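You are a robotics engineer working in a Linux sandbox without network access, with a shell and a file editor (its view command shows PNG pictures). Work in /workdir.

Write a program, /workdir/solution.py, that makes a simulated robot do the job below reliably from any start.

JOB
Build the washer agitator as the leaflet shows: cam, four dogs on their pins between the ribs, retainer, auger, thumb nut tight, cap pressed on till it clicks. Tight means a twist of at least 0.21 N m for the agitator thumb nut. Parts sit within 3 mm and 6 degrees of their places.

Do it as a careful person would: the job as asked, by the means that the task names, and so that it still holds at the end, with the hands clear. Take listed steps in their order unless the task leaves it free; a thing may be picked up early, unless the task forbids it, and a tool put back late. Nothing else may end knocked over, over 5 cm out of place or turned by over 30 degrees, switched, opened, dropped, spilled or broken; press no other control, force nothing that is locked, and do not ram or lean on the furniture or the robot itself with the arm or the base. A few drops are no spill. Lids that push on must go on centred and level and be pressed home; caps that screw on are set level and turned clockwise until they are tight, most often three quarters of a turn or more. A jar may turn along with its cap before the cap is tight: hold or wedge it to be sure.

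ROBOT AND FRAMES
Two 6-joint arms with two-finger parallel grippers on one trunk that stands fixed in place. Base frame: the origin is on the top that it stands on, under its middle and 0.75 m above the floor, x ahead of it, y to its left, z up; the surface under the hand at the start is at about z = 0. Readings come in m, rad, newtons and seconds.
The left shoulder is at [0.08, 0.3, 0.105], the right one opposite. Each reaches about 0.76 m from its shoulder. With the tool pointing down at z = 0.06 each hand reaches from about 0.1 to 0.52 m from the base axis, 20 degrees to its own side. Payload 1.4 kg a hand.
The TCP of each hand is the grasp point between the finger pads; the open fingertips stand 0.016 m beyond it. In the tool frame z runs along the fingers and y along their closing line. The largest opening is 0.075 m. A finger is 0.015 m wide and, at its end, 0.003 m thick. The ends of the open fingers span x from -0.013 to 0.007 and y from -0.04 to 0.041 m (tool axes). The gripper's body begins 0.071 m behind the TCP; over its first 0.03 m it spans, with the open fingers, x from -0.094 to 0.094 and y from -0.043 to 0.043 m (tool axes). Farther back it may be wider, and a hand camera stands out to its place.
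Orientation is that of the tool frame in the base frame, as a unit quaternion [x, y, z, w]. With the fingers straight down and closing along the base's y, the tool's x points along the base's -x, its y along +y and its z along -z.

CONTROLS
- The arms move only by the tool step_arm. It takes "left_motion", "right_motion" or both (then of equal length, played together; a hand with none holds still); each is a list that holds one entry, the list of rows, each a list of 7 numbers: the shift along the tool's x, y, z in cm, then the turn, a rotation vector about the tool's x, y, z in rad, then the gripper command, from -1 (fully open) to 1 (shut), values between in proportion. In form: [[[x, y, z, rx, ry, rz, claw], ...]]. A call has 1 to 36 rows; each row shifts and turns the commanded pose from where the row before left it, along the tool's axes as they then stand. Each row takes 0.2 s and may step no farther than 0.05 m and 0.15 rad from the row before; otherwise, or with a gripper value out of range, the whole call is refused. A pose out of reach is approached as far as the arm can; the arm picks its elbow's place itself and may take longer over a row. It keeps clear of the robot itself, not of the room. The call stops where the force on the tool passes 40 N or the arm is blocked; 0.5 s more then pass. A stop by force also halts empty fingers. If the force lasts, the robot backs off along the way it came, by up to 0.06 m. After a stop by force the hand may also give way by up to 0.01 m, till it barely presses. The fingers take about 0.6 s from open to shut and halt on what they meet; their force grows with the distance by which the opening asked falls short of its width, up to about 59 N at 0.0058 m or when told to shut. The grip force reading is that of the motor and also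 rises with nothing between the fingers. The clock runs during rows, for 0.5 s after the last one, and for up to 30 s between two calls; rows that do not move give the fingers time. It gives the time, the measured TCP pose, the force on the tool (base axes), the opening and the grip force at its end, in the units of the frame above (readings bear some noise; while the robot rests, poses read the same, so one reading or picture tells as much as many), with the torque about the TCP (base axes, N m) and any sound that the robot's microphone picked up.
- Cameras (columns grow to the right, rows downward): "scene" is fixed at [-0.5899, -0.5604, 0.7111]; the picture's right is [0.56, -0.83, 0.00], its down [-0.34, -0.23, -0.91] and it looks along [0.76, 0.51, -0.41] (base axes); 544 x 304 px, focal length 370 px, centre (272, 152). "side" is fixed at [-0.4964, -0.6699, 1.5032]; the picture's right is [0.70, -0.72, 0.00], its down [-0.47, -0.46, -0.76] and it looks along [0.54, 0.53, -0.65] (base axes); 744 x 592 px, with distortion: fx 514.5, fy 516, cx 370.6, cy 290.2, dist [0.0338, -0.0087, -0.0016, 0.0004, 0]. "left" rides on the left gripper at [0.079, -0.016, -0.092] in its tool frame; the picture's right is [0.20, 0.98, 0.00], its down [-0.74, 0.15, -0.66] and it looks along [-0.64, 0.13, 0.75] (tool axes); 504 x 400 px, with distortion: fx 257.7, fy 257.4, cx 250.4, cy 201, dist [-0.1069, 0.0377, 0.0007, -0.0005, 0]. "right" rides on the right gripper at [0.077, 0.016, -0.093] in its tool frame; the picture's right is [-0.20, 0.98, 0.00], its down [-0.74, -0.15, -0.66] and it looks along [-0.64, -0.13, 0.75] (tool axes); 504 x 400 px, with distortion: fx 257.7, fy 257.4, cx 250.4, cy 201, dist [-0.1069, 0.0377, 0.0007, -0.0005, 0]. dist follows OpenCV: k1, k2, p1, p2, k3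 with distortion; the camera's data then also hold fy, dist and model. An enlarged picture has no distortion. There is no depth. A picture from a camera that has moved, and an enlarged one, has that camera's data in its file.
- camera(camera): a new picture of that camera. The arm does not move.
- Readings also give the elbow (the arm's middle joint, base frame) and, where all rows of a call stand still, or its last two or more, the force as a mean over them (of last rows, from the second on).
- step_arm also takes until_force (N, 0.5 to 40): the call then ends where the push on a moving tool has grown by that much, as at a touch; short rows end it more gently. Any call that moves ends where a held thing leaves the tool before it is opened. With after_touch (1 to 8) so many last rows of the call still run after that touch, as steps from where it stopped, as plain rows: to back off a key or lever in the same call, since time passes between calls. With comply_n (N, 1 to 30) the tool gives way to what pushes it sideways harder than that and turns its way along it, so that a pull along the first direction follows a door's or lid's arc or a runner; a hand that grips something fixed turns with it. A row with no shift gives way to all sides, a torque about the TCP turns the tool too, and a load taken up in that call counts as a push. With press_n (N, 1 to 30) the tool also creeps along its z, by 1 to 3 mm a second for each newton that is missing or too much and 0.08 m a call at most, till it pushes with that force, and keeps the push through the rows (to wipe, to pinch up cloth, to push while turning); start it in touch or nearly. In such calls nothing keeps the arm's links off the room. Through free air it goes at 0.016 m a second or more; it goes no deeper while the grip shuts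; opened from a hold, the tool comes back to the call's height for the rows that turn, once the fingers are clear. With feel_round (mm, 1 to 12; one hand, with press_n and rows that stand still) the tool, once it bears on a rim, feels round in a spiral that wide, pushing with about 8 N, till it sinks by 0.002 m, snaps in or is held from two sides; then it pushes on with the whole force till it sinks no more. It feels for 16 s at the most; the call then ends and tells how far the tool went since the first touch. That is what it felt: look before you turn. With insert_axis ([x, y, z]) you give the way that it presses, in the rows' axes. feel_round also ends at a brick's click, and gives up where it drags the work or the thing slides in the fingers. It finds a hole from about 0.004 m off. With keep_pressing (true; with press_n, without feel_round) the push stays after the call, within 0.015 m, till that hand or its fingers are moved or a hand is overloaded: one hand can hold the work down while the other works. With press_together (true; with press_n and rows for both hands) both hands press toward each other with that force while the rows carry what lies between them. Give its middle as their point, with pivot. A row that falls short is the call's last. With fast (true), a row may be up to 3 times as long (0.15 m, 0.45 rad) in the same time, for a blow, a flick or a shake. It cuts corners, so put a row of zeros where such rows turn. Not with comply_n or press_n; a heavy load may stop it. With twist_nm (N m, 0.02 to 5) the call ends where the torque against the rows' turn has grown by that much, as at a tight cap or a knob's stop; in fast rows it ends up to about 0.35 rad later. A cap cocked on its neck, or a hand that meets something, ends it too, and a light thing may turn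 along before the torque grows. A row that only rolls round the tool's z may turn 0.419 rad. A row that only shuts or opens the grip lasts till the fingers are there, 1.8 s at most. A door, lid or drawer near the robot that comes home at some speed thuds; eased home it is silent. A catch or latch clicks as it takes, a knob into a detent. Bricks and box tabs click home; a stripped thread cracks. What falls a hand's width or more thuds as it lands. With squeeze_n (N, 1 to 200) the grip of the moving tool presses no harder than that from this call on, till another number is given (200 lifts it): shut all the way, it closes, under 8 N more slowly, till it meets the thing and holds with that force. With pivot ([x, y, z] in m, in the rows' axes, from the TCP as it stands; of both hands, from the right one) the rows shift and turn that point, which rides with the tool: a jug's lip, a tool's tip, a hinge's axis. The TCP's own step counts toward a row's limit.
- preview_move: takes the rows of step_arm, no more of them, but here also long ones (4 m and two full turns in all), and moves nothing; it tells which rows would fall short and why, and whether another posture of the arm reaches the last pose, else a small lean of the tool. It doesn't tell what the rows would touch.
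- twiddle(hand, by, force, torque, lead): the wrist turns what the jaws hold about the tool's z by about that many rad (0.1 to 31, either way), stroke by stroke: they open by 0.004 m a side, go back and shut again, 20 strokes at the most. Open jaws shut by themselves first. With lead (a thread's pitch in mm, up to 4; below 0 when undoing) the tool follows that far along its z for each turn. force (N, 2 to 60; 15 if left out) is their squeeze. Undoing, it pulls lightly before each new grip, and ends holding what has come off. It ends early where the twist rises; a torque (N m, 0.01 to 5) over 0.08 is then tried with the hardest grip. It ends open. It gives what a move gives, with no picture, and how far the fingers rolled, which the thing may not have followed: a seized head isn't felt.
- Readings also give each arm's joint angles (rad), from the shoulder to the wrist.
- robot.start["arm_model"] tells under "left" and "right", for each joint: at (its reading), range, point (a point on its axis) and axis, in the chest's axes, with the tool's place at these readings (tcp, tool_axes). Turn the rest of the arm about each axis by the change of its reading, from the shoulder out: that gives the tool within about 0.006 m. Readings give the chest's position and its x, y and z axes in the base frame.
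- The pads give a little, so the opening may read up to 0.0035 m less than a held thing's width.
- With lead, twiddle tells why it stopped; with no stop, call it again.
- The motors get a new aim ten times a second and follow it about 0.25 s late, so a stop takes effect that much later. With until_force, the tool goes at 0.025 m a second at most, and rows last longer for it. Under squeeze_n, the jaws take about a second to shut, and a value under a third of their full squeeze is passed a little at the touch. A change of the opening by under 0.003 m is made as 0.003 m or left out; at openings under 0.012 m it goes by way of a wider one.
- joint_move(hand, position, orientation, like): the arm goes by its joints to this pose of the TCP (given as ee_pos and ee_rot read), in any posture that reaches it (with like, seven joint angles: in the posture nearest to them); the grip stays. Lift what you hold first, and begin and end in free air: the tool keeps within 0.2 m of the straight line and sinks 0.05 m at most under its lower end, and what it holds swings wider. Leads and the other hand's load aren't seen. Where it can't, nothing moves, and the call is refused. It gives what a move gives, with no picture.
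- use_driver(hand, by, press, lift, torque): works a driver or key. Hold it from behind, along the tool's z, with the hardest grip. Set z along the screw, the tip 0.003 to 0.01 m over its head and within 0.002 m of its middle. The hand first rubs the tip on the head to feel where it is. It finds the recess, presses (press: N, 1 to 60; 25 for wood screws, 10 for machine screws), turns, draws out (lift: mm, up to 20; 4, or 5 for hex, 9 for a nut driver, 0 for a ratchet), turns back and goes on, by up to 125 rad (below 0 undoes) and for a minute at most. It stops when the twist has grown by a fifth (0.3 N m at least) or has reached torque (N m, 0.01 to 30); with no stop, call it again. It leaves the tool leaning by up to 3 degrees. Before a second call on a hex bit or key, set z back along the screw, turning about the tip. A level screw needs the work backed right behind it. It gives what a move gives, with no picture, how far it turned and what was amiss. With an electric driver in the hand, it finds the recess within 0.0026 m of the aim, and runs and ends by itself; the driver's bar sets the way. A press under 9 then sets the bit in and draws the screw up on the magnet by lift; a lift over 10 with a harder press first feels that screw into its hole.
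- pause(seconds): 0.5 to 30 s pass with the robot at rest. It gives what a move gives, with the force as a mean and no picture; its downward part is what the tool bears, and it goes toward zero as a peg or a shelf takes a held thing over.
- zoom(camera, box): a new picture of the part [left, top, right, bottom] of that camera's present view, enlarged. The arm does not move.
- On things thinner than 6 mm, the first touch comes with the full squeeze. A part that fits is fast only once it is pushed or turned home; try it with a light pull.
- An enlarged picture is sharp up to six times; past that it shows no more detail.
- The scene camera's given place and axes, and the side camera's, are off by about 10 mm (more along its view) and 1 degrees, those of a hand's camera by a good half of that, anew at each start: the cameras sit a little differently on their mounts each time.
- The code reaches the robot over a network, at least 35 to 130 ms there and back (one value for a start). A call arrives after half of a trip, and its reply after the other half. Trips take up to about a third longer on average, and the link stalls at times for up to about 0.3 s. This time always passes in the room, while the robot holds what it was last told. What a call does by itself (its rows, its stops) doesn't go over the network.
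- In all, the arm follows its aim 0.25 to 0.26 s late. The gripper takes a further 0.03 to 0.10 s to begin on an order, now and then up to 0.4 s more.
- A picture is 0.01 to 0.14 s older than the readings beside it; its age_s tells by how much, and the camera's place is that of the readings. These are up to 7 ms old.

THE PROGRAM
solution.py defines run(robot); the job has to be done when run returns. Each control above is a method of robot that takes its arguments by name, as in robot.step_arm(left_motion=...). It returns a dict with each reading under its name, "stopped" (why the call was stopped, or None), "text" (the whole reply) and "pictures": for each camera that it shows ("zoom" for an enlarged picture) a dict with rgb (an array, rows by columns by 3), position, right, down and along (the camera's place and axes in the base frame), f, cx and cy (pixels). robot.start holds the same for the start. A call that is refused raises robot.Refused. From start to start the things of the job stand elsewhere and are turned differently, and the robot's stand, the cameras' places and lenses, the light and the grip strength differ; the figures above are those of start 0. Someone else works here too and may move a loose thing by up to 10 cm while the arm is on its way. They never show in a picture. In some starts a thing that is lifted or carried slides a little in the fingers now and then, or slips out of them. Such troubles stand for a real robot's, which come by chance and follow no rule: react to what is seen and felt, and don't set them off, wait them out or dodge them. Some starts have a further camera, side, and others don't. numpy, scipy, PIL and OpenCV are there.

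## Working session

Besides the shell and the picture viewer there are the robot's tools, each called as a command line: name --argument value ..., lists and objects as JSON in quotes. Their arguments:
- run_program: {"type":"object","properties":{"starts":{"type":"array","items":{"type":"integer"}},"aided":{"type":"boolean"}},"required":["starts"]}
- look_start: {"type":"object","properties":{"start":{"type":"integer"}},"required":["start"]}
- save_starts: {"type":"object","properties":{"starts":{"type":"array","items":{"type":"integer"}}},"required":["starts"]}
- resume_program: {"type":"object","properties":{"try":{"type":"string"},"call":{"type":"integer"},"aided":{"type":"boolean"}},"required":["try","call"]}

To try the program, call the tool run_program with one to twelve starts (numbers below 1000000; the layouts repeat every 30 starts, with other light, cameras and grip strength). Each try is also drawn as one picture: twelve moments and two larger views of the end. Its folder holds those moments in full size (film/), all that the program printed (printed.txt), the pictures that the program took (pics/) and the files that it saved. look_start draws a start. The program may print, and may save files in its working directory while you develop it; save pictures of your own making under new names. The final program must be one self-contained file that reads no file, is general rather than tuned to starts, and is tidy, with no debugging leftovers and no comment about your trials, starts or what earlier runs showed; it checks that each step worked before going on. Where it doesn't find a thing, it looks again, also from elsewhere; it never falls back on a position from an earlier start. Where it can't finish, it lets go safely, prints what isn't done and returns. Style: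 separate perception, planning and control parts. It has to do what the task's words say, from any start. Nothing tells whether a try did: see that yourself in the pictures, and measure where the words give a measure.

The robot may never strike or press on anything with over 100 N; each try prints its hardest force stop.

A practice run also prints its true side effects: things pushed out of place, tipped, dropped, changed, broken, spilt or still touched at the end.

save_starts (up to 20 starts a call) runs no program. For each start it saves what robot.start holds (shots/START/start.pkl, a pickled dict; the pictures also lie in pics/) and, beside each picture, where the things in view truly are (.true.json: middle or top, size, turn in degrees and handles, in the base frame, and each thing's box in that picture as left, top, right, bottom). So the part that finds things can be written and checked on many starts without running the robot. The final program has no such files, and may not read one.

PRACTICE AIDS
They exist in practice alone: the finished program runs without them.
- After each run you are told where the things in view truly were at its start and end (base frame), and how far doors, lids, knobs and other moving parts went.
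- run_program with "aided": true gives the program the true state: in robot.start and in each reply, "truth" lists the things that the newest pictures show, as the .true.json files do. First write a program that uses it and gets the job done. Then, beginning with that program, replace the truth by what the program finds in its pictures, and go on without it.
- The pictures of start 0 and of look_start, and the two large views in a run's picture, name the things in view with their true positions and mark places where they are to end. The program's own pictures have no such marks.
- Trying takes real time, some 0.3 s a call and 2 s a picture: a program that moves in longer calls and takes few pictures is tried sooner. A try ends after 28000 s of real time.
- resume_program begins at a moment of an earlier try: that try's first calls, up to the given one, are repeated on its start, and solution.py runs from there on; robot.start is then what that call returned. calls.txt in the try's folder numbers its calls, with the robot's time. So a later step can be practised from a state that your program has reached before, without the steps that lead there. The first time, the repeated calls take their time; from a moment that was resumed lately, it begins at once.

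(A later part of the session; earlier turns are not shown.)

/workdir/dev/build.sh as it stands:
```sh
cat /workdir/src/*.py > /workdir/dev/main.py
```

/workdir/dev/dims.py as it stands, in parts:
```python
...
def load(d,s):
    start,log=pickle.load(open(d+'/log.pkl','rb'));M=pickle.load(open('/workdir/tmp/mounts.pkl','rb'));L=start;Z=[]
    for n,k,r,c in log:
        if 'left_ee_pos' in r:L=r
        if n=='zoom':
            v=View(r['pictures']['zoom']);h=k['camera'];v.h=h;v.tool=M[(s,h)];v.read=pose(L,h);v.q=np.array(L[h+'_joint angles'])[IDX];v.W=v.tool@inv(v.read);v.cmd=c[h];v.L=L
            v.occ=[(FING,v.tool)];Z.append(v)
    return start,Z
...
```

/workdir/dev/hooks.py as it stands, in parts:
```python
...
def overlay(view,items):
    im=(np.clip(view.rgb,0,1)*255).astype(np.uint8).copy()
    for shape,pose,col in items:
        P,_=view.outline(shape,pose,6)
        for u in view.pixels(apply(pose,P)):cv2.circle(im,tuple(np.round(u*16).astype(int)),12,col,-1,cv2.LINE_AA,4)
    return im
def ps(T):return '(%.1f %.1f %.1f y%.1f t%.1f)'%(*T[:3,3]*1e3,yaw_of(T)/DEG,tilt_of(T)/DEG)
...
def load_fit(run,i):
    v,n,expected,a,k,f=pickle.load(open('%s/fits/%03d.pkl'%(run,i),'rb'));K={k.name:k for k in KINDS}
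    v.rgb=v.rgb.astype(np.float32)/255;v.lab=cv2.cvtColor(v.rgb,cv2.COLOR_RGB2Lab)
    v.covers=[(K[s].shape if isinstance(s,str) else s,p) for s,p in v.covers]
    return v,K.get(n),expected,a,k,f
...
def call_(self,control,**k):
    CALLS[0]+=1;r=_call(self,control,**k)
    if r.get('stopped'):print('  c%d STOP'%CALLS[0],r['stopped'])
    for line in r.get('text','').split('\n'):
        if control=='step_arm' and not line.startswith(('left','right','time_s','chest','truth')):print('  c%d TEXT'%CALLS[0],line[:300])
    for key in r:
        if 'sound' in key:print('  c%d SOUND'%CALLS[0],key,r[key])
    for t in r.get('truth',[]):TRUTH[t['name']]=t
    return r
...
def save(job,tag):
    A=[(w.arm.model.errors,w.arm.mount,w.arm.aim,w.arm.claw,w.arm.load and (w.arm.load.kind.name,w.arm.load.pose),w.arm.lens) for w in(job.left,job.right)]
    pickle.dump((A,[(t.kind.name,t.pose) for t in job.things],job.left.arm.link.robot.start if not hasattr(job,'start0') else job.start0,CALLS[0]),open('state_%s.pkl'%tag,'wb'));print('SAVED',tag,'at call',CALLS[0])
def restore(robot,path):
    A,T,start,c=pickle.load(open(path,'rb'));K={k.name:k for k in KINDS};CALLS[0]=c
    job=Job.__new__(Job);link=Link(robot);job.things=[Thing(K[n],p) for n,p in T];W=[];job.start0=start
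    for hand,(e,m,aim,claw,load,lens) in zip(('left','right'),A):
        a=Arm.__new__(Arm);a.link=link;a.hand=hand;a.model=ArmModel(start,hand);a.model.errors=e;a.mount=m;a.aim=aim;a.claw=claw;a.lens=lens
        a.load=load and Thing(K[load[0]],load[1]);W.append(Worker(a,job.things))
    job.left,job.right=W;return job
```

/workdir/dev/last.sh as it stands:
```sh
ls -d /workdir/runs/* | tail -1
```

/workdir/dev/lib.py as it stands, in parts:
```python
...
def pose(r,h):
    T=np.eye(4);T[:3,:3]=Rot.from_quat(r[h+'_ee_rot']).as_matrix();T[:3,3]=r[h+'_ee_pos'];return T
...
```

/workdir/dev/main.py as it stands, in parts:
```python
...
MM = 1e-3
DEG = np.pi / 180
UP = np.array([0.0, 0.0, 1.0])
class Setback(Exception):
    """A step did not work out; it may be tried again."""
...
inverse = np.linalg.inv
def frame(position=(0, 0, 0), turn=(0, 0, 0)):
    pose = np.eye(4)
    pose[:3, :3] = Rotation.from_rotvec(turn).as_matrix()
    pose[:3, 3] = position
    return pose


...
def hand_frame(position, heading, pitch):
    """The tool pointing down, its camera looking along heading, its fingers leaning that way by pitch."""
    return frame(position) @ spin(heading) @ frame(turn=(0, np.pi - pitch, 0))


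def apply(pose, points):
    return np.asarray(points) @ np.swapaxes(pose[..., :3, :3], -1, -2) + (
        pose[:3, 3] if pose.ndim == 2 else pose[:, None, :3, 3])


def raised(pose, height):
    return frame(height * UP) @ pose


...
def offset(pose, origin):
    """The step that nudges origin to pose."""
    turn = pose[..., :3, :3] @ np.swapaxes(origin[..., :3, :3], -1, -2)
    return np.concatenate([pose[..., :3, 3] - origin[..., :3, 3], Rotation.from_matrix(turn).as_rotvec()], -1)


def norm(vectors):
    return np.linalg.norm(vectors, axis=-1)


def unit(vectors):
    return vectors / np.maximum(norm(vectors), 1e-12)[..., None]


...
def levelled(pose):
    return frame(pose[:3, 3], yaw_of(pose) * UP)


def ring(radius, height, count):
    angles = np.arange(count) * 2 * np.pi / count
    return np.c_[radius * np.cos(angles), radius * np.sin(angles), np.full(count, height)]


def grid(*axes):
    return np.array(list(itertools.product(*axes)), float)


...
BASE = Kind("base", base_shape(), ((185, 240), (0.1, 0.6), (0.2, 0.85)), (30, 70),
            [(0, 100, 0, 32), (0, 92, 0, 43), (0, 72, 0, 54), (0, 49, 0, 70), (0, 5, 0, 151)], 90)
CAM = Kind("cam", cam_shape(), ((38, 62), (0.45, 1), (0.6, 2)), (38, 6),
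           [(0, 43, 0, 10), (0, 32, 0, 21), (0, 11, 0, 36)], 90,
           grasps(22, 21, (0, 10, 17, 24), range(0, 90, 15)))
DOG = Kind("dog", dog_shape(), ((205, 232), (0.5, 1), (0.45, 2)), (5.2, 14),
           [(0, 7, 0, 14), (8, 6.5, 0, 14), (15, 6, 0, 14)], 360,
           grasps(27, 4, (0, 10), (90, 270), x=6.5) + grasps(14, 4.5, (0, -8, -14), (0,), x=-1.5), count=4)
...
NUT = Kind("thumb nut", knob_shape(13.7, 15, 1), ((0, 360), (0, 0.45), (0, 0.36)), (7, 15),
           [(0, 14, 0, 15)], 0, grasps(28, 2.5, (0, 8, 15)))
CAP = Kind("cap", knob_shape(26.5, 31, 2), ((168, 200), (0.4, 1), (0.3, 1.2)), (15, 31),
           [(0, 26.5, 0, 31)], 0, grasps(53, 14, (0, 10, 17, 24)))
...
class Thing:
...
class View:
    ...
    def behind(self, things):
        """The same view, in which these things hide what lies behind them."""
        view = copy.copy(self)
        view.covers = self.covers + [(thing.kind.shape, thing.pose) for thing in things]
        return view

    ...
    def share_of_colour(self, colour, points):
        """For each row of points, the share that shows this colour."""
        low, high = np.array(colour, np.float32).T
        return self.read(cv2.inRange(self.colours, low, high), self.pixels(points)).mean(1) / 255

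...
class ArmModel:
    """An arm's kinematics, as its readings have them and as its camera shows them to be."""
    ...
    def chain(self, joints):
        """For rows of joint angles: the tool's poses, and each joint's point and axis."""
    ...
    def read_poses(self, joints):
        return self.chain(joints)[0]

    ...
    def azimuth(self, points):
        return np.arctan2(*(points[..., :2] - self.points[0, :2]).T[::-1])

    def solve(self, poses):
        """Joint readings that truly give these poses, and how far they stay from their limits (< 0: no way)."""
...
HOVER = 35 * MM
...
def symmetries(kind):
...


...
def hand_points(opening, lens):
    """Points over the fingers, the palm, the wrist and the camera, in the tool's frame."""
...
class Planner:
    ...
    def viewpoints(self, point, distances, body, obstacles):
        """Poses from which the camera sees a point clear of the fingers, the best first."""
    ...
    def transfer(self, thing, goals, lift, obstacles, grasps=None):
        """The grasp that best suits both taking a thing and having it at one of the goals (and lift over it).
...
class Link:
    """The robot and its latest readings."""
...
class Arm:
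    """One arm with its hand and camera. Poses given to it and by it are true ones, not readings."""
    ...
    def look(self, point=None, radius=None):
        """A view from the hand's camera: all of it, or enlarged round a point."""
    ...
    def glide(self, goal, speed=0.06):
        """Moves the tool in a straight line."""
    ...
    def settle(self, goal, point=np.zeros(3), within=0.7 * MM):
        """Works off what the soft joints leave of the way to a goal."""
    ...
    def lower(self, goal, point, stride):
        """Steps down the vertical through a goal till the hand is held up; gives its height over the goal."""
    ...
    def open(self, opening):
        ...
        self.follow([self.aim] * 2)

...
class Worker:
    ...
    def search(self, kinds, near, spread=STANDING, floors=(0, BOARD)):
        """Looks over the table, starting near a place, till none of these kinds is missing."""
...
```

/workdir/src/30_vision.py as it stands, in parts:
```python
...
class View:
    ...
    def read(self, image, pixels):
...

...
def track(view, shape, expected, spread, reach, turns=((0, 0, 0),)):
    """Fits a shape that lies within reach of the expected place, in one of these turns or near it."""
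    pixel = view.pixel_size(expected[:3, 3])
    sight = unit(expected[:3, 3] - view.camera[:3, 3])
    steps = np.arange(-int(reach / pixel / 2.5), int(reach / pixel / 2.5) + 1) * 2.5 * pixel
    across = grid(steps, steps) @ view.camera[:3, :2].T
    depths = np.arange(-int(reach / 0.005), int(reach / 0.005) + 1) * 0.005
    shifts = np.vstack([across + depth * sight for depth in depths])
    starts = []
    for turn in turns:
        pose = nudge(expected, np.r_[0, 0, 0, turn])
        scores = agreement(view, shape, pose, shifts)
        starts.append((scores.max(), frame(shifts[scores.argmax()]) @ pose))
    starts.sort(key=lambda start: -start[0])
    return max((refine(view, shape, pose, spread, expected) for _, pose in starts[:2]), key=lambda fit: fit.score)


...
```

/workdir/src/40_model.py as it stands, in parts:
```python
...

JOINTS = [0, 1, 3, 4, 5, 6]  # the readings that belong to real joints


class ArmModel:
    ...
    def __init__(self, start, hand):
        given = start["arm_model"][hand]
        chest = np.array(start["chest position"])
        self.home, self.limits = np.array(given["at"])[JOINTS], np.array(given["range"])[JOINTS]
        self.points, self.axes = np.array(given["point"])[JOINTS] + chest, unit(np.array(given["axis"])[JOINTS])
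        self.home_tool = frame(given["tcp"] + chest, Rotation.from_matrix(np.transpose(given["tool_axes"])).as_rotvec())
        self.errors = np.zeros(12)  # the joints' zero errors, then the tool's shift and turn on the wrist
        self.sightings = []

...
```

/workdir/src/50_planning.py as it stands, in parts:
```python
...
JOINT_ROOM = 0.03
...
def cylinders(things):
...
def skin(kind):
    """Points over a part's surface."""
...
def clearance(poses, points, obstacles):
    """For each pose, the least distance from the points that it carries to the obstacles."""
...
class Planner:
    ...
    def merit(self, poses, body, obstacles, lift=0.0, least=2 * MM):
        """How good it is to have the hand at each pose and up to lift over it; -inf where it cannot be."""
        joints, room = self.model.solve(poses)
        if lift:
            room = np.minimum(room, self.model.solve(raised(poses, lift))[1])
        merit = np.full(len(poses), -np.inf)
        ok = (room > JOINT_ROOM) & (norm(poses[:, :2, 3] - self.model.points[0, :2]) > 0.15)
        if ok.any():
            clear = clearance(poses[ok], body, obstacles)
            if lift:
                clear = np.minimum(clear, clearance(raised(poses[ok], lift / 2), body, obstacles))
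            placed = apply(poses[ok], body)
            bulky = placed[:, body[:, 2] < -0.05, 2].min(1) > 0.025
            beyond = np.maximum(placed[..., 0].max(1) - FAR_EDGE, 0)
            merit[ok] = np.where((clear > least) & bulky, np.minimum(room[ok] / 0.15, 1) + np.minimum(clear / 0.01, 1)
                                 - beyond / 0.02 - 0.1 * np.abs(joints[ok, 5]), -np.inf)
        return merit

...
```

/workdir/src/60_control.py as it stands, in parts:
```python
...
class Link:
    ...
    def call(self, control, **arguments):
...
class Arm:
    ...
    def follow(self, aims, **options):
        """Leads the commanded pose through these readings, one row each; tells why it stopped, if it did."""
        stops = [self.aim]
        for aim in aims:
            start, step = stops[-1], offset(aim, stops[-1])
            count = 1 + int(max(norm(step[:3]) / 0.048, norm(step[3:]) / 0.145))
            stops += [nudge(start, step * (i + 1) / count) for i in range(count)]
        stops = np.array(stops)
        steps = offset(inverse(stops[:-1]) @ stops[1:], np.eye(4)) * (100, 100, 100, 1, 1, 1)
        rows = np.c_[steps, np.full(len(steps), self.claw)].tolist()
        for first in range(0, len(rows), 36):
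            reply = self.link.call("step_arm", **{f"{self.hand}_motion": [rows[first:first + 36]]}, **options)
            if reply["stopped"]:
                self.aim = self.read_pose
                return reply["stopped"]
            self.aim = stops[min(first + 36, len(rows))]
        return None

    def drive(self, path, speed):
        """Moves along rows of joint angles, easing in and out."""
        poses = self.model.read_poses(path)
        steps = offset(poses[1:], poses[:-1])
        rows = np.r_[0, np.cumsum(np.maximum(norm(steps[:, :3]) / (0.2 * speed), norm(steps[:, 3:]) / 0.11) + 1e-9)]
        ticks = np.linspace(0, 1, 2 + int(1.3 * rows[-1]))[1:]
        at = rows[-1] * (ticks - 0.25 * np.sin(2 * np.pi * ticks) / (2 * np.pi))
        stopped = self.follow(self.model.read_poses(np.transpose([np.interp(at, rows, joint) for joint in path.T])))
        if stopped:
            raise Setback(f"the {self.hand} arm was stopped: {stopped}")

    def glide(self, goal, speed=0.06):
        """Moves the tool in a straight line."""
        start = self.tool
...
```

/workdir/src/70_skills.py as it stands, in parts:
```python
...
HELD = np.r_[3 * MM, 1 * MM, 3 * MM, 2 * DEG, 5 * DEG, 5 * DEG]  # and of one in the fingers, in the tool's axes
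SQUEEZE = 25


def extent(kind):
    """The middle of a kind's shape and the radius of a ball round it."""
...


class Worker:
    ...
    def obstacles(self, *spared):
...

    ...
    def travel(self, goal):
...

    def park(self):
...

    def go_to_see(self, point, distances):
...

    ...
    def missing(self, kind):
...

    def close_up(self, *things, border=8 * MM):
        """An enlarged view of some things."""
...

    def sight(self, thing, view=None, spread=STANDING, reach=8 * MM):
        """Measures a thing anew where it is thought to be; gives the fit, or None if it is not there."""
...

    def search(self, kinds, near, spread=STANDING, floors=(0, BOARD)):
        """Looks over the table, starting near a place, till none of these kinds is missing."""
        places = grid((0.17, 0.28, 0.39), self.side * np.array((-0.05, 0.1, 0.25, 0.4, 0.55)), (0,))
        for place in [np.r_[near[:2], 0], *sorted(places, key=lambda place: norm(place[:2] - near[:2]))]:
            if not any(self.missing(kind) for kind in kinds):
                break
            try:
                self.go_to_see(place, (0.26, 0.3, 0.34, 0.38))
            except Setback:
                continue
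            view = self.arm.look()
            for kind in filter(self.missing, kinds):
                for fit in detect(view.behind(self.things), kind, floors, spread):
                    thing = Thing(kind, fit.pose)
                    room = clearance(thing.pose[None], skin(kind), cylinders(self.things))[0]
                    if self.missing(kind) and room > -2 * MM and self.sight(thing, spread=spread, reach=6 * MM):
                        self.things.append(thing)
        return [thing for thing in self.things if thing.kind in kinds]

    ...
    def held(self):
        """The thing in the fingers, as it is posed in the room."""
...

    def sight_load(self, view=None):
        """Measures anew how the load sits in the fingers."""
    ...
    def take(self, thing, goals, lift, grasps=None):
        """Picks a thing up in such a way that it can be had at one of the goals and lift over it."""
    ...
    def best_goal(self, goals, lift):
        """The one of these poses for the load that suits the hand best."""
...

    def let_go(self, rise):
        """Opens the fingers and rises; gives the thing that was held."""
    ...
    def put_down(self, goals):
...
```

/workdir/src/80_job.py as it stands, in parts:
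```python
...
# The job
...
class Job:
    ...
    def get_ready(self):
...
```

run_program --starts '[0]'

```text
start 0: the program ran to its end; ended at 100 s after 65 calls; force stops 0; side effects: none; picture: runs/012_start0/film.png
truly, at the start (base frame, m): agitator base middle [0.231, -0.101, 0.076], turned 102.0 degrees; agitator cam middle [0.269, 0.341, 0.026], turned -83.0 degrees; agitator dog middle [0.362, 0.372, 0.015], turned 7.0 degrees; agitator dog middle [0.369, 0.321, 0.015], turned 7.0 degrees; agitator dog middle [0.375, 0.269, 0.015], turned 7.0 degrees; agitator dog middle [0.382, 0.207, 0.015], turned -155.0 degrees; dog retainer middle [0.283, 0.225, 0.017], turned -83.0 degrees; agitator auger middle [0.341, -0.356, 0.05], turned -100.0 degrees; agitator thumb nut middle [0.294, -0.453, 0.016], turned 180.0 degrees; agitator cap middle [0.364, -0.474, 0.024], turned -100.0 degrees; dog parts board middle [0.32, 0.288, 0.006], turned -83.0 degrees; spray bottle middle [0.544, -0.332, 0.135], turned 21.0 degrees; spray bottle trigger middle [0.51, -0.345, 0.225], turned to -0.0 degrees (shut 0.0, open 20.0); auger parts board middle [0.334, -0.395, 0.006], turned -100.0 degrees; dish sponge middle [0.619, 0.249, 0.016]; carrot top middle [0.605, -0.475, 0.012], turned -154.0 degrees
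truly, at the end (base frame, m): agitator base middle [0.231, -0.101, 0.076], turned 102.0 degrees; agitator cam middle [0.27, 0.344, 0.026], turned -83.0 degrees; agitator dog middle [0.362, 0.372, 0.015], turned 7.0 degrees; agitator dog middle [0.369, 0.321, 0.015], turned 7.0 degrees; agitator dog middle [0.375, 0.269, 0.015], turned 7.0 degrees; agitator dog middle [0.382, 0.207, 0.015], turned -155.0 degrees; dog retainer middle [0.283, 0.225, 0.017], turned -83.0 degrees; agitator auger middle [0.341, -0.356, 0.05], turned -100.0 degrees; agitator thumb nut middle [0.294, -0.453, 0.016], turned 180.0 degrees; agitator cap middle [0.364, -0.474, 0.024], turned -100.0 degrees; dog parts board middle [0.32, 0.288, 0.006], turned -83.0 degrees; auger parts board middle [0.334, -0.395, 0.006], turned -100.0 degrees; spray bottle trigger middle [0.51, -0.345, 0.225], turned to -0.0 degrees (shut 0.0, open 20.0); spray bottle middle [0.544, -0.332, 0.135], turned 21.0 degrees; dish sponge middle [0.619, 0.249, 0.016]; carrot top middle [0.605, -0.475, 0.012], turned -154.0 degrees
truly, parts that move: spray bottle trigger turns from 0 (shut) to 20 (open) degrees: -0 at the start, -0 to -0 on the way, -0 at the end
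66.1 116.9  79.4] (260.3 296.5 79.7 y-112.7 t153.0)
  #20 c40 cam 0.74 (273.4 343.7 10.6 y7.0 t0.3) d [-2.2 -1.6  2.6] [ 0.1  0.2 -0.7] 0.4s
  c41 SHORT left [ -53.3  -51.5    2.1 -563.8  754.1   -0.5] [  1.   11.2 116.5  87.6  84.8  59.6] [ 11.8 -15.9 128.1  66.2 117.   79.6] (259.5 296.2 79.7 y-112.7 t152.9)
  #21 c42 cam 0.74 (274.3 342.8 10.5 y7.2 t0.2) d [-1.  -1.5  2.5] [-0.1 -0.1 -0.3] 0.3s
  c43 SHORT left [ -48.6   -0.2  -45.5  308.4  728.  1246.1] [  1.   11.5 116.5  87.6  84.7  59.5] [ 14.  -12.3 114.3  70.8  88.    0.8] (254.9 244.5 126.8 y166.8 t172.5)
  c45 SHORT left [ -27.   -39.3  -63.6  540.7 1208.2 2110.5] [ -7.8  13.5 132.5  87.6  66.4  97.4] [ 17.3 -23.3 121.7  74.4  88.1   1.7] (204.5 247.8 127.2 y164.4 t172.5)
  c48 SHORT left [-137.9  -25.5  -63.   457.9 1177.4 1938.5] [ -8.4  14.7 130.8  87.7  69.4  90.8] [ 11.4   0.6 102.9  69.3  87.8   0. ] (315.2 242.0 126.2 y168.6 t172.4)
  c51 STOP stopped in row 5 (left hand): the arm was blocked (forearm on something outside); the commanded pose is now the measured one
  c51 TEXT the left forearm leant on something, up to 14 N
  c51 TEXT stops so far: 1
  c51 TEXT stopped in row 5 (left hand): the arm was blocked (forearm on something outside); the commanded pose is now the measured one
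the left arm was stopped: stopped in row 5 (left hand): the arm was blocked (forearm on something outside); the commanded pose is now the measured one
  c52 TEXT stops so far: 1
  c53 TEXT stops so far: 1
  #22 c55 retainer 0.82 (292.3 227.0 7.6 y0.0 t0.5) d [-0.1 -0.1  0. ] [-0.5  0.2  0. ] 0.1s
  #23 c56 dog 0.80 (378.0 270.4 6.2 y7.1 t0.2) d [ 1.5  0.3 -1.8] [0.1 0.1 0.5] 0.1s
  #24 c57 dog 0.54 (404.6 211.6 1.1 y-154.8 t0.1) d [-0.9  0.   0.5] [-0.1 -0.   3.7] 0.1s
  c58 TEXT stops so far: 1
  #25 c60 dog 0.65 (372.0 377.7 1.6 y6.3 t0.0) d [-1.7 -0.8  1.1] [ 0.  -0.   1.3] 0.1s
  c61 TEXT stops so far: 1
  c63 TEXT stops so far: 1
  #26 c65 dog 0.64 (366.7 377.5 3.8 y8.3 t0.1) d [-1.8 -1.   3.9] [ 0.1  0.  -2.1] 0.1s
[ 0.  -0.5  0.6 -2.5  2.3  2.7] [-0.1 -0.1 -2.5 -5.8 -6.8 -1.2]
[ 0.   0.3 -0.1 -0.7 -0.4  1.6] [ 0.9  0.5  1.9  1.8 -0.3  0.2]
base (236.2 -96.2 0.0 y12.6 t0.0)
auger (342.1 -355.8 2.9 y-115.7 t1.0)
cap (365.8 -473.1 2.9 y-1.0 t0.2)
thumb nut (294.6 -451.4 8.5 y-0.0 t0.2)
cam (275.4 343.9 8.0 y7.4 t0.0)
retainer (292.3 227.0 7.6 y0.0 t0.5)
dog (378.0 270.4 6.2 y7.1 t0.2)
dog (404.6 211.6 1.1 y-154.8 t0.1)
dog (372.0 377.7 1.6 y6.3 t0.0)
dog (366.7 377.5 3.8 y8.3 t0.1)
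SAVED ready at call 65
```

```bash
cd /workdir; grep -v '#[0-9]* c[0-9]* \(base\|fingers\)' $(sh dev/last.sh)/printed.txt | head -50
```

```text
  #11 c23 auger 0.66 (342.1 -355.8 2.9 y-115.7 t1.0) d [ 1.6 -1.1 -3.7] [-0.7  0.7  5.1] 0.1s
  #12 c24 cap 0.46 (365.8 -473.1 2.9 y-1.0 t0.2) d [-1.8  2.   2.4] [-0.2 -0.1 -1. ] 0.1s
  #13 c25 thumb nut 0.54 (294.6 -451.4 8.5 y-0.0 t0.2) d [-0.   0.6 -0.1] [-0.2  0.  -0. ] 0.1s
  #14 c29 cam 0.77 (264.6 333.5 3.4 y4.6 t3.9) d [ 0.2  0.1 -0.7] [-2.1  3.3 -0. ] 0.3s
  #15 c30 cam 0.75 (264.6 333.6 3.5 y4.6 t3.8) d [0.  0.1 0.1] [-2.   3.2  0.1] 1.8s
  #16 c32 cam 0.80 (279.0 348.3 7.9 y5.3 t2.1) d [-5.   4.9 -0.1] [ 2.  -0.8  0.6] 1.9s
  #17 c34 cam 0.80 (275.8 345.6 8.4 y6.8 t0.9) d [-0.3  1.6  0.4] [ 0.7  0.6 -0.2] 1.9s
  c35 SHORT left [ -31.   -49.     1.6 -112.8  411.5  396.5] [ -4.  -40.6 142.1  61.9  85.1  11. ] [-30.8 -50.3 149.6  50.6  63.8 -35. ] (219.0 335.5 72.2 y169.3 t141.0)
  #18 c36 cam 0.82 (276.7 344.2 8.1 y7.5 t0.3) d [ 0.4 -0.4  0.1] [-0.2 -0.2 -0. ] 0.4s
  c37 SHORT left [-50.4 -46.1 -20.5 -12.  448.1 684.3] [-14.4  -2.4 115.8  87.5  75.  -65.6] [ -19.9  -10.7  113.1   83.3   78.6 -111.4] (259.6 380.0 124.9 y89.2 t167.3)
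  #19 c38 cam 0.74 (274.1 344.7 8.3 y7.8 t0.7) d [-2.3 -0.1  0.3] [-0.2  0.7  0.2] 0.3s
  c39 SHORT left [ -54.2  -51.8    2.2 -562.1  750.5   -2.6] [  1.   11.1 116.5  87.6  84.9  59.6] [ 11.6 -15.6 127.9  66.1 116.9  79.4] (260.3 296.5 79.7 y-112.7 t153.0)
  #20 c40 cam 0.74 (273.4 343.7 10.6 y7.0 t0.3) d [-2.2 -1.6  2.6] [ 0.1  0.2 -0.7] 0.4s
  c41 SHORT left [ -53.3  -51.5    2.1 -563.8  754.1   -0.5] [  1.   11.2 116.5  87.6  84.8  59.6] [ 11.8 -15.9 128.1  66.2 117.   79.6] (259.5 296.2 79.7 y-112.7 t152.9)
  #21 c42 cam 0.74 (274.3 342.8 10.5 y7.2 t0.2) d [-1.  -1.5  2.5] [-0.1 -0.1 -0.3] 0.3s
  c43 SHORT left [ -48.6   -0.2  -45.5  308.4  728.  1246.1] [  1.   11.5 116.5  87.6  84.7  59.5] [ 14.  -12.3 114.3  70.8  88.    0.8] (254.9 244.5 126.8 y166.8 t172.5)
  c45 SHORT left [ -27.   -39.3  -63.6  540.7 1208.2 2110.5] [ -7.8  13.5 132.5  87.6  66.4  97.4] [ 17.3 -23.3 121.7  74.4  88.1   1.7] (204.5 247.8 127.2 y164.4 t172.5)
  c48 SHORT left [-137.9  -25.5  -63.   457.9 1177.4 1938.5] [ -8.4  14.7 130.8  87.7  69.4  90.8] [ 11.4   0.6 102.9  69.3  87.8   0. ] (315.2 242.0 126.2 y168.6 t172.4)
  c51 STOP stopped in row 5 (left hand): the arm was blocked (forearm on something outside); the commanded pose is now the measured one
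  c51 TEXT the left forearm leant on something, up to 14 N
  c51 TEXT stops so far: 1
  c51 TEXT stopped in row 5 (left hand): the arm was blocked (forearm on something outside); the commanded pose is now the measured one
the left arm was stopped: stopped in row 5 (left hand): the arm was blocked (forearm on something outside); the commanded pose is now the measured one
  c52 TEXT stops so far: 1
  c53 TEXT stops so far: 1
  #22 c55 retainer 0.82 (292.3 227.0 7.6 y0.0 t0.5) d [-0.1 -0.1  0. ] [-0.5  0.2  0. ] 0.1s
  #23 c56 dog 0.80 (378.0 270.4 6.2 y7.1 t0.2) d [ 1.5  0.3 -1.8] [0.1 0.1 0.5] 0.1s
  #24 c57 dog 0.54 (404.6 211.6 1.1 y-154.8 t0.1) d [-0.9  0.   0.5] [-0.1 -0.   3.7] 0.1s
  c58 TEXT stops so far: 1
  #25 c60 dog 0.65 (372.0 377.7 1.6 y6.3 t0.0) d [-1.7 -0.8  1.1] [ 0.  -0.   1.3] 0.1s
  c61 TEXT stops so far: 1
  c63 TEXT stops so far: 1
  #26 c65 dog 0.64 (366.7 377.5 3.8 y8.3 t0.1) d [-1.8 -1.   3.9] [ 0.1  0.  -2.1] 0.1s
[ 0.  -0.5  0.6 -2.5  2.3  2.7] [-0.1 -0.1 -2.5 -5.8 -6.8 -1.2]
[ 0.   0.3 -0.1 -0.7 -0.4  1.6] [ 0.9  0.5  1.9  1.8 -0.3  0.2]
base (236.2 -96.2 0.0 y12.6 t0.0)
auger (342.1 -355.8 2.9 y-115.7 t1.0)
cap (365.8 -473.1 2.9 y-1.0 t0.2)
thumb nut (294.6 -451.4 8.5 y-0.0 t0.2)
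cam (275.4 343.9 8.0 y7.4 t0.0)
retainer (292.3 227.0 7.6 y0.0 t0.5)
dog (378.0 270.4 6.2 y7.1 t0.2)
dog (404.6 211.6 1.1 y-154.8 t0.1)
dog (372.0 377.7 1.6 y6.3 t0.0)
dog (366.7 377.5 3.8 y8.3 t0.1)
SAVED ready at call 65
```

```bash
cd /workdir
cat > solution.py <<'E'
import sys; sys.path.insert(0,'/workdir/dev')
from hooks import *
def run(robot):
    link=Link(robot);a=Arm(link,'left');rng=np.random.default_rng(0);out=[]
    P=np.array([hand_frame((.06+r,.3,z),h*DEG,p*DEG) for r,z,h,p in zip(rng.uniform(.08,.26,3000),rng.uniform(.03,.22,3000),rng.uniform(-120,120,3000),rng.uniform(-15,40,3000))])
    Q,room=a.model.solve(P);Q=Q[room>.03][:260];Q[:,0]+=rng.uniform(-1.4,.6,len(Q))
    for i,q in enumerate(Q):
        S=a.model.read_poses(np.linspace(a.joints,q,25));steps=offset(inverse(S[:-1])@S[1:],np.eye(4))*(100,100,100,1,1,1)
        r=robot.preview_move(left_motion=[np.c_[steps,-np.ones(24)].tolist()]);out.append((a.joints,q,r['text']))
        if i==0:print({k:v for k,v in r.items() if k!='pictures'})
    pickle.dump((robot.start,out),open('prev.pkl','wb'))
E
```

```text
(no output)
```

run_program --starts '[0]'

```text
start 0: the program ran to its end; ended at 13 s after 261 calls; force stops 0; side effects: none; picture: runs/013_start0/film.png
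truly, at the start (base frame, m): agitator base middle [0.231, -0.101, 0.076], turned 102.0 degrees; agitator cam middle [0.269, 0.341, 0.026], turned -83.0 degrees; agitator dog middle [0.362, 0.372, 0.015], turned 7.0 degrees; agitator dog middle [0.369, 0.321, 0.015], turned 7.0 degrees; agitator dog middle [0.375, 0.269, 0.015], turned 7.0 degrees; agitator dog middle [0.382, 0.207, 0.015], turned -155.0 degrees; dog retainer middle [0.283, 0.225, 0.017], turned -83.0 degrees; agitator auger middle [0.341, -0.356, 0.05], turned -100.0 degrees; agitator thumb nut middle [0.294, -0.453, 0.016], turned 180.0 degrees; agitator cap middle [0.364, -0.474, 0.024], turned -100.0 degrees; dog parts board middle [0.32, 0.288, 0.006], turned -83.0 degrees; spray bottle middle [0.544, -0.332, 0.135], turned 21.0 degrees; spray bottle trigger middle [0.51, -0.345, 0.225], turned to -0.0 degrees (shut 0.0, open 20.0); auger parts board middle [0.334, -0.395, 0.006], turned -100.0 degrees; dish sponge middle [0.619, 0.249, 0.016]; carrot top middle [0.605, -0.475, 0.012], turned -154.0 degrees
truly, at the end (base frame, m): agitator base middle [0.231, -0.101, 0.076], turned 102.0 degrees; agitator cam middle [0.269, 0.341, 0.026], turned -83.0 degrees; agitator dog middle [0.362, 0.372, 0.015], turned 7.0 degrees; agitator dog middle [0.369, 0.321, 0.015], turned 7.0 degrees; agitator dog middle [0.375, 0.269, 0.015], turned 7.0 degrees; agitator dog middle [0.382, 0.207, 0.015], turned -155.0 degrees; dog retainer middle [0.283, 0.225, 0.017], turned -83.0 degrees; agitator auger middle [0.341, -0.356, 0.05], turned -100.0 degrees; agitator thumb nut middle [0.294, -0.453, 0.016], turned 180.0 degrees; agitator cap middle [0.364, -0.474, 0.024], turned -100.0 degrees; dog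 parts board middle [0.32, 0.288, 0.006], turned -83.0 degrees; spray bottle middle [0.544, -0.332, 0.135], turned 21.0 degrees; spray bottle trigger middle [0.51, -0.345, 0.225], turned to -0.0 degrees (shut 0.0, open 20.0); auger parts board middle [0.334, -0.395, 0.006], turned -100.0 degrees; dish sponge middle [0.619, 0.249, 0.016]; carrot top middle [0.605, -0.475, 0.012], turned -154.0 degrees
truly, parts that move: spray bottle trigger turns from 0 (shut) to 20 (open) degrees: -0 at the start, -0 to -0 on the way, -0 at the end
  #1 c1 fingers 0.94 (8.7 -7.3 4.1 y-0.3 t0.4) d [ 8.7 -7.3  4.1] [ 0.4  0.2 -0.3] 0.2s
{'stopped': None, 'text': 'every row is in reach', 'every row is in reach': ''}
```

```bash
cd /workdir; python - <<'E'
import pickle,glob,re,collections
st,out=pickle.load(open(sorted(glob.glob('runs/*/prev.pkl'))[-1],'rb'))
c=collections.Counter(re.sub(r'[\d.]+','N',t)[:330] for _,_,t in out)
for t,n in c.most_common(8):print(n,repr(t))
E
```

```text
229 'every row is in reach'
5 "left hand would fall short: row N, N, N (row N: the arm would meet the robot's body; short by N m and N rad; no clear posture reaches the last pose from here)"
3 "left hand would fall short: row N (row N: the arm would meet the robot's body; short by N m and N rad; no clear posture reaches the last pose from here)"
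2 "left hand would fall short: row N, N, N, N, N, N, N (row N: the arm would meet the robot's body; short by N m and N rad; no clear posture reaches the last pose from here)"
2 "left hand would fall short: row N, N, N, N, N (row N: the arm would meet the robot's body; short by N m and N rad; no clear posture reaches the last pose from here)"
2 "left hand would fall short: row N, N (row N: the arm would meet the robot's body; short by N m and N rad; no clear posture reaches the last pose from here; it does with the tool turned by [-N, N, N] rad about the base axes)"
2 "left hand would fall short: row N (row N: the arm would meet the robot's body; short by N m and N rad; no clear posture reaches the last pose from here; it does with the tool turned by [-N, N, N] rad about the base axes)"
2 "left hand would fall short: row N, N, N, N, N (row N: the arm would meet the robot's body; short by N m and N rad; no clear posture reaches the last pose from here; it does with the tool turned by [-N, N, -N] rad about the base axes)"
```

```bash
cd /workdir; cat > tmp/t.py <<'E'
import sys,pickle,glob,re; sys.path.insert(0,'/workdir/dev')
from main import *
np.set_printoptions(suppress=True,linewidth=200,precision=0)
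st,out=pickle.load(open(sorted(glob.glob('runs/*/prev.pkl'))[-1],'rb'));m=ArmModel(st,'left')
body=hand_points(.075,np.array([.079,-.016,-.092]))
def feat(q):
    T,pts,ax=m.chain(q[None]);P=apply(T[0],body);a,b=pts[0,1],pts[0,2];u=unit(b-a);t=np.clip((P-a)@u,0,norm(b-a))
    return norm(P-a-t[:,None]*u).min()*1e3,norm(P[:,:2]-pts[0,0,:2]).min()*1e3,norm(P[:,:2]).min()*1e3,P[:,2].min()*1e3
ok=[]
for q0,q,t in out:
    if 'short' in t:
        n=int(re.search(r'row (\d+)',t).group(1));qq=q0+(q-q0)*n/24;print(qq/DEG,np.array(feat(qq)),re.search(r'\(row \d+: ([^;]*)',t).group(1))
    else:ok.append(np.r_[feat(q),q/DEG])
ok=np.array(ok);print(ok[np.argsort(ok[:,0])[:6]]);print(ok[np.argsort(ok[:,2])[:4]])
E
python tmp/t.py
```

```text
[  7. -50. 133.  75.  88.  -4.] [ 19.   3. 261. 108.] the arm would meet the robot's body
[-53. -39. 134.  63.  79. -18.] [ 33.  16. 321.  91.] the arm would meet the robot's body
[ -5. -44. 138.  57.  86.  -6.] [ 24.  16. 291.  89.] the arm would meet the robot's body
[-17. -38. 139.  74.  74. -63.] [ 42.  52. 293.  62.] the arm would meet the robot's body
[ 12. -24. 142.  77. 124. 110.] [ 45.  64. 272.  36.] the arm would meet the robot's body
[-29. -25. 139.  75.  86.  24.] [ 40.  53. 250.  53.] the arm would meet the robot's body
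[-34. -10. 134.  67.  93. -13.] [ 25.  35. 335.  33.] the arm would meet the robot's body
[-53. -29. 139.  78.  61. -93.] [ 40.  56. 336.  48.] the arm would meet the robot's body
[ 24. -23. 132.  82.  95. -24.] [ 40.  25. 248.  82.] the arm would meet the robot's body
[-34. -48. 143.  74.  64. -61.] [ 41.  47. 301.  60.] the arm would meet the robot's body
[-16. -26. 140.  70.  93. -42.] [ 44.  63. 334.  47.] the arm would meet the robot's body
[-17. -32. 139.  53.  91.   2.] [ 35.  41. 300.  58.] the arm would meet the robot's body
[  8. -45. 139.  66.  73. -37.] [ 34.  29. 250.  76.] the arm would meet the robot's body
[-99. -30. 135.  79.  86.  43.] [ 37.  49. 351.  76.] the arm would meet the robot's body
[ 14. -40. 136.  66.  93.   7.] [ 27.  15. 256.  79.] the arm would meet the robot's body
[  2. -30. 136.  80.  70. -88.] [ 45.  58. 243.  60.] the arm would meet the robot's body
[  9. -31. 137.  59.  91.   2.] [ 30.  28. 269.  59.] the arm would meet the robot's body
[  2. -35. 130.  85.  90.  54.] [ 39.  39. 190. 103.] the arm would meet the robot's body
[-82. -38. 135.  81. 101.  81.] [ 43.  48. 353.  81.] the arm would meet the robot's body
[-57. -40. 138.  52.  83. -11.] [ 32.  37. 339.  83.] the arm would meet the robot's body
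[ 23. -32. 138.  60.  84. -19.] [ 25.  24. 247.  59.] the arm would meet the robot's body
[ -2. -37. 135.  70.  85. -21.] [ 28.  10. 292.  82.] the arm would meet the robot's body
[ 40. -64. 145.  78. 122.  51.] [ 40.   4. 225.  74.] the arm would meet the robot's body
[ 53. -27. 129.  84.  96. -40.] [ 43.  54. 176. 100.] the arm would meet the robot's body
[ -0. -27. 146.  62.  91. -47.] [ 44.  62. 294.  19.] the arm would meet the robot's body
[-72. -38. 138.  75. 102.  63.] [ 38.  48. 353.  65.] the arm would meet the robot's body
[-13. -69. 140.  76. 100.  15.] [ 21.  10. 235.  94.] the arm would meet the robot's body
[ 21. -34. 136.  80. 109.  93.] [ 46.  57. 196.  66.] the arm would meet the robot's body
[ 14. -39. 150.  60.  81. -44.] [ 46.  54. 238.  15.] the arm would meet the robot's body
[-22. -30. 138.  63.  84. -25.] [ 33.  32. 334.  54.] the arm would meet the robot's body
[  9. -23. 135.  63.  90.  -4.] [ 27.  25. 282.  54.] the arm would meet the robot's body
[[ 24.   2. 223. 118.  31. -40. 127.  85.  89.  -8.]
 [ 28.   4. 304.  91. -31. -29. 130.  76.  89. -11.]
 [ 30.  12. 286.  93. -67. -41. 133.  77.  85. -24.]
 [ 33.  26. 331.  68. -38. -21. 131.  72.  91. -16.]
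 [ 36.  52. 350.  16. -48.  -6. 134.  59.  91.  -7.]
 [ 37.  15. 316. 114. -65. -46. 133.  65.  77. -23.]]
[[108. 118. 168.  85.  40. -29. 132.  63. 117.  60.]
 [ 55.  61. 172. 112.  49. -29. 126.  84.  91. -41.]
 [ 78.  47. 191. 117.  45. -48. 133.  78. 126.  64.]
 [ 88.  92. 193.  87.  23. -34. 133.  68. 108.  52.]]
```

```bash
cd /workdir; python - <<'E'
import re
s=open('src/40_model.py').read()
s=s.replace("""        self.points, self.axes""","""        self.limits[2, 1] = ELBOW_FOLD
        self.points, self.axes""").replace("""real joints
""","""real joints
ELBOW_FOLD = 2.19  # folded farther, the hand meets the upper arm
""")
open('src/40_model.py','w').write(s)
s=open('src/50_planning.py').read()
s=s.replace("ok = (room > JOINT_ROOM) & (norm(poses[:, :2, 3] - self.model.points[0, :2]) > 0.15)","ok = room > JOINT_ROOM")
open('src/50_planning.py','w').write(s)
s=open('src/30_vision.py').read()
s=s.replace("np.arange(-int(reach / 0.005), int(reach / 0.005) + 1) * 0.005","np.arange(-int(reach / 0.005) - 1, int(reach / 0.005) + 2) * 0.005")
open('src/30_vision.py','w').write(s)
s=open('src/60_control.py').read()
s=s.replace('''            if reply["stopped"]:
                self.aim = self.read_pose
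                return reply["stopped"]
            self.aim = stops[min(first + 36, len(rows))]
        return None
''','''            self.aim = stops[min(first + 36, len(rows))]
            lag = offset(self.aim, self.read_pose)
            if reply["stopped"]:
                self.aim = self.read_pose
                return reply["stopped"]
            if not options and (norm(lag[:3]) > 20 * MM or norm(lag[3:]) > 5 * DEG):
                self.relax()
                return "it fell short of its aim"
        return None

    def relax(self):
        """Sets the commanded pose to the present one."""
        self.aim = self.read_pose
        self.link.call("joint_move", hand=self.hand, position=self.aim[:3, 3].tolist(),
                       orientation=Rotation.from_matrix(self.aim[:3, :3]).as_quat().tolist())
''')
open('src/60_control.py','w').write(s)
s=open('src/70_skills.py').read()
s=s.replace('''                    room = clearance(thing.pose[None], skin(kind), cylinders(self.things))[0]
                    if self.missing(kind) and room > -2 * MM and self.sight(thing, spread=spread, reach=6 * MM):
''','''                    if self.missing(kind) and self.is_new(thing) and self.sight(thing, spread=spread):
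''').replace('''    def search(self''','''    def is_new(self, thing):
        """Whether a thing stands apart from all known ones."""
        middle = apply(thing.pose, extent(thing.kind)[0])
        return all(norm(middle[:2] - (x, y)) > radius + 10 * MM for x, y, radius, _, _ in cylinders(self.things))

    def search(self''')
open('src/70_skills.py','w').write(s)
s=open('dev/hooks.py').read()
s=s.replace("'chest','truth')","'chest','truth','stops so far')")
open('dev/hooks.py','w').write(s)
E
sh dev/build.sh; cat > tmp/t.py <<'E'
import sys; sys.path.insert(0,'/workdir/dev')
from hooks import *
o=[]
for r,i in(('runs/011_start0',12),('runs/012_start0',12),('runs/011_start0',13)):
    v,k,e,a,kw,f=load_fit(r,i);im=overlay(v,[(k.shape,f.pose,(255,0,0))]);o.append((255*(im/255)**.7).astype(np.uint8))
cv2.imwrite('tmp/a.png',np.hstack(o)[...,::-1])
E
python tmp/t.py
```

```text
(no output)
```

View /workdir/tmp/a.png

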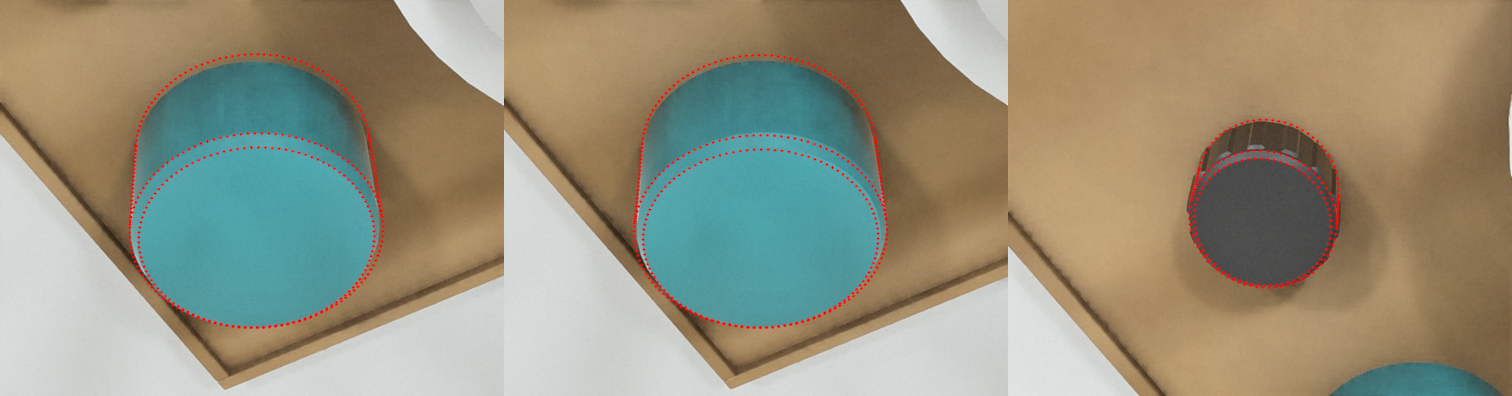

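```bash
cd /workdir; cat >> src/80_job.py <<'E'
        self.left.go_to_see(np.array((0.23, 0.05, 0)), (0.3, 0.34, 0.38))
        self.middle_view = self.left.arm.look()

    def free_spot(self):
        """A bare place on the table, in easy reach of both hands."""
        spots = grid(np.arange(0.15, 0.37, 0.01), np.arange(-0.04, 0.13, 0.01), (0,))
        merit = -np.maximum(*(norm(spots[:, :2] - worker.arm.model.points[0, :2]) for worker in (self.left, self.right)))
        merit += np.minimum(clearance(np.array([frame(spot) for spot in spots]), np.array([10 * MM * UP]),
                                      cylinders(self.things)), 0.08) * 3
        for radius in (15, 30, 45, 55):
            bare = self.middle_view.share_of_colour(TABLE, spots[:, None] + ring(radius * MM, 0, 24))
            merit -= 2 * (1 - bare)
        return spots[merit.argmax()]

    def ferry(self, thing, seats, lift):
        """The left hand sets a thing down where, and turned as, the right can take it on to its seat."""
        left, right = self.left, self.right
        spot = self.free_spot()
        poses = np.array([frame(spot, angle * DEG * UP) for angle in range(0, 360, 15)])
        if thing.kind is DOG:
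            merits = np.array([right.planner.transfer(Thing(DOG, pose), seats, lift, right.obstacles(thing))[0]
                               for pose in poses])
            poses = poses[merits > merits.max() - 0.25]
        right.park()
        left.take(thing, poses, HOVER)
        thing = left.put_down(poses)
        left.park()
        return thing
E
cat >> src/70_skills.py <<'E'
E
python - <<'E'
s=open('/workdir/src/70_skills.py').read().rstrip('\n')+'''

    def thread_on(self, guide, seats, mouth):
        """Lowers the load onto what it fits over. seats are in the guide's frame; it begins to engage mouth over them."""
        arm = self.arm
        seat = inverse(levelled(guide.pose)) @ self.best_goal(levelled(guide.pose) @ seats, mouth + APPROACH)

        def tool_at(height):
            return raised(levelled(guide.pose) @ seat, height) @ inverse(arm.load.pose)

        self.travel(tool_at(mouth + APPROACH))
        for height in (mouth + APPROACH, mouth + 4 * MM):
            arm.glide(tool_at(height))
            arm.settle(tool_at(height), arm.load.pose[:3, 3], 1.5 * MM)
            view = self.close_up(self.held(), guide)
            self.sight_load(view)
            if not self.sight(guide, view.behind([self.held()])):
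                raise Setback(f"the {guide.kind.name} is not where it was")
        arm.settle(tool_at(mouth + 3 * MM), arm.load.pose[:3, 3])
        return arm.lower(tool_at(0), arm.load.pose[:3, 3], lambda height: 2.5 * MM)


'''
s=s.replace("SQUEEZE = 25\n","SQUEEZE = 25\nAPPROACH = 14 * MM\nTABLE = ((0, 360), (0, 0.2), (0.6, 2))  # its colour\n")
open('/workdir/src/70_skills.py','w').write(s)
s=open('/workdir/dev/hooks.py').read()
s=s.replace("CALLS[0]),open('state","CALLS[0],job.middle_view),open('state").replace("A,T,start,c=","A,T,start,c,mv=").replace("job.start0=start","job.start0=start;job.middle_view=mv")
open('/workdir/dev/hooks.py','w').write(s)
E
sh dev/build.sh; cat > solution.py <<'E'
import sys; sys.path.insert(0,'/workdir/dev')
from hooks import *
def run(robot):
    job=Job(robot);job.get_ready()
    for w in(job.left,job.right):print(w.arm.model.errors[:6]/DEG,w.arm.model.errors[6:]*1e3)
    for t in job.things:print(t.kind.name,ps(t.pose))
    save(job,'ready');R=job.right;get=lambda k:[t for t in job.things if t.kind is k][0]
    for k in(CAP,NUT):
        t=get(k);P=R.planner.viewpoints(t.pose[:3,3]+.01*UP,(.15,.18,.22),R.body(),R.obstacles())
        for p in P[::len(P)//5][:5]:R.travel(p);R.sight(Thing(k,t.pose))
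    base=get(BASE);az=R.arm.model.azimuth(base.pose[:3,3])
    seats=inverse(levelled(base.pose))@frame(base.pose[:3,3]+.07*UP,(az+15*DEG)*UP)@symmetries(CAM)
    cam=job.ferry(get(CAM),base.pose@seats,.081+APPROACH);save(job,'camferried')
    R.take(cam,base.pose@seats,.081+APPROACH);save(job,'camheld')
    print(R.thread_on(base,seats,.081));save(job,'camdown')
    cam=R.let_go(.08);R.sight(cam);save(job,'cam')
E
```

```text
(no output)
```

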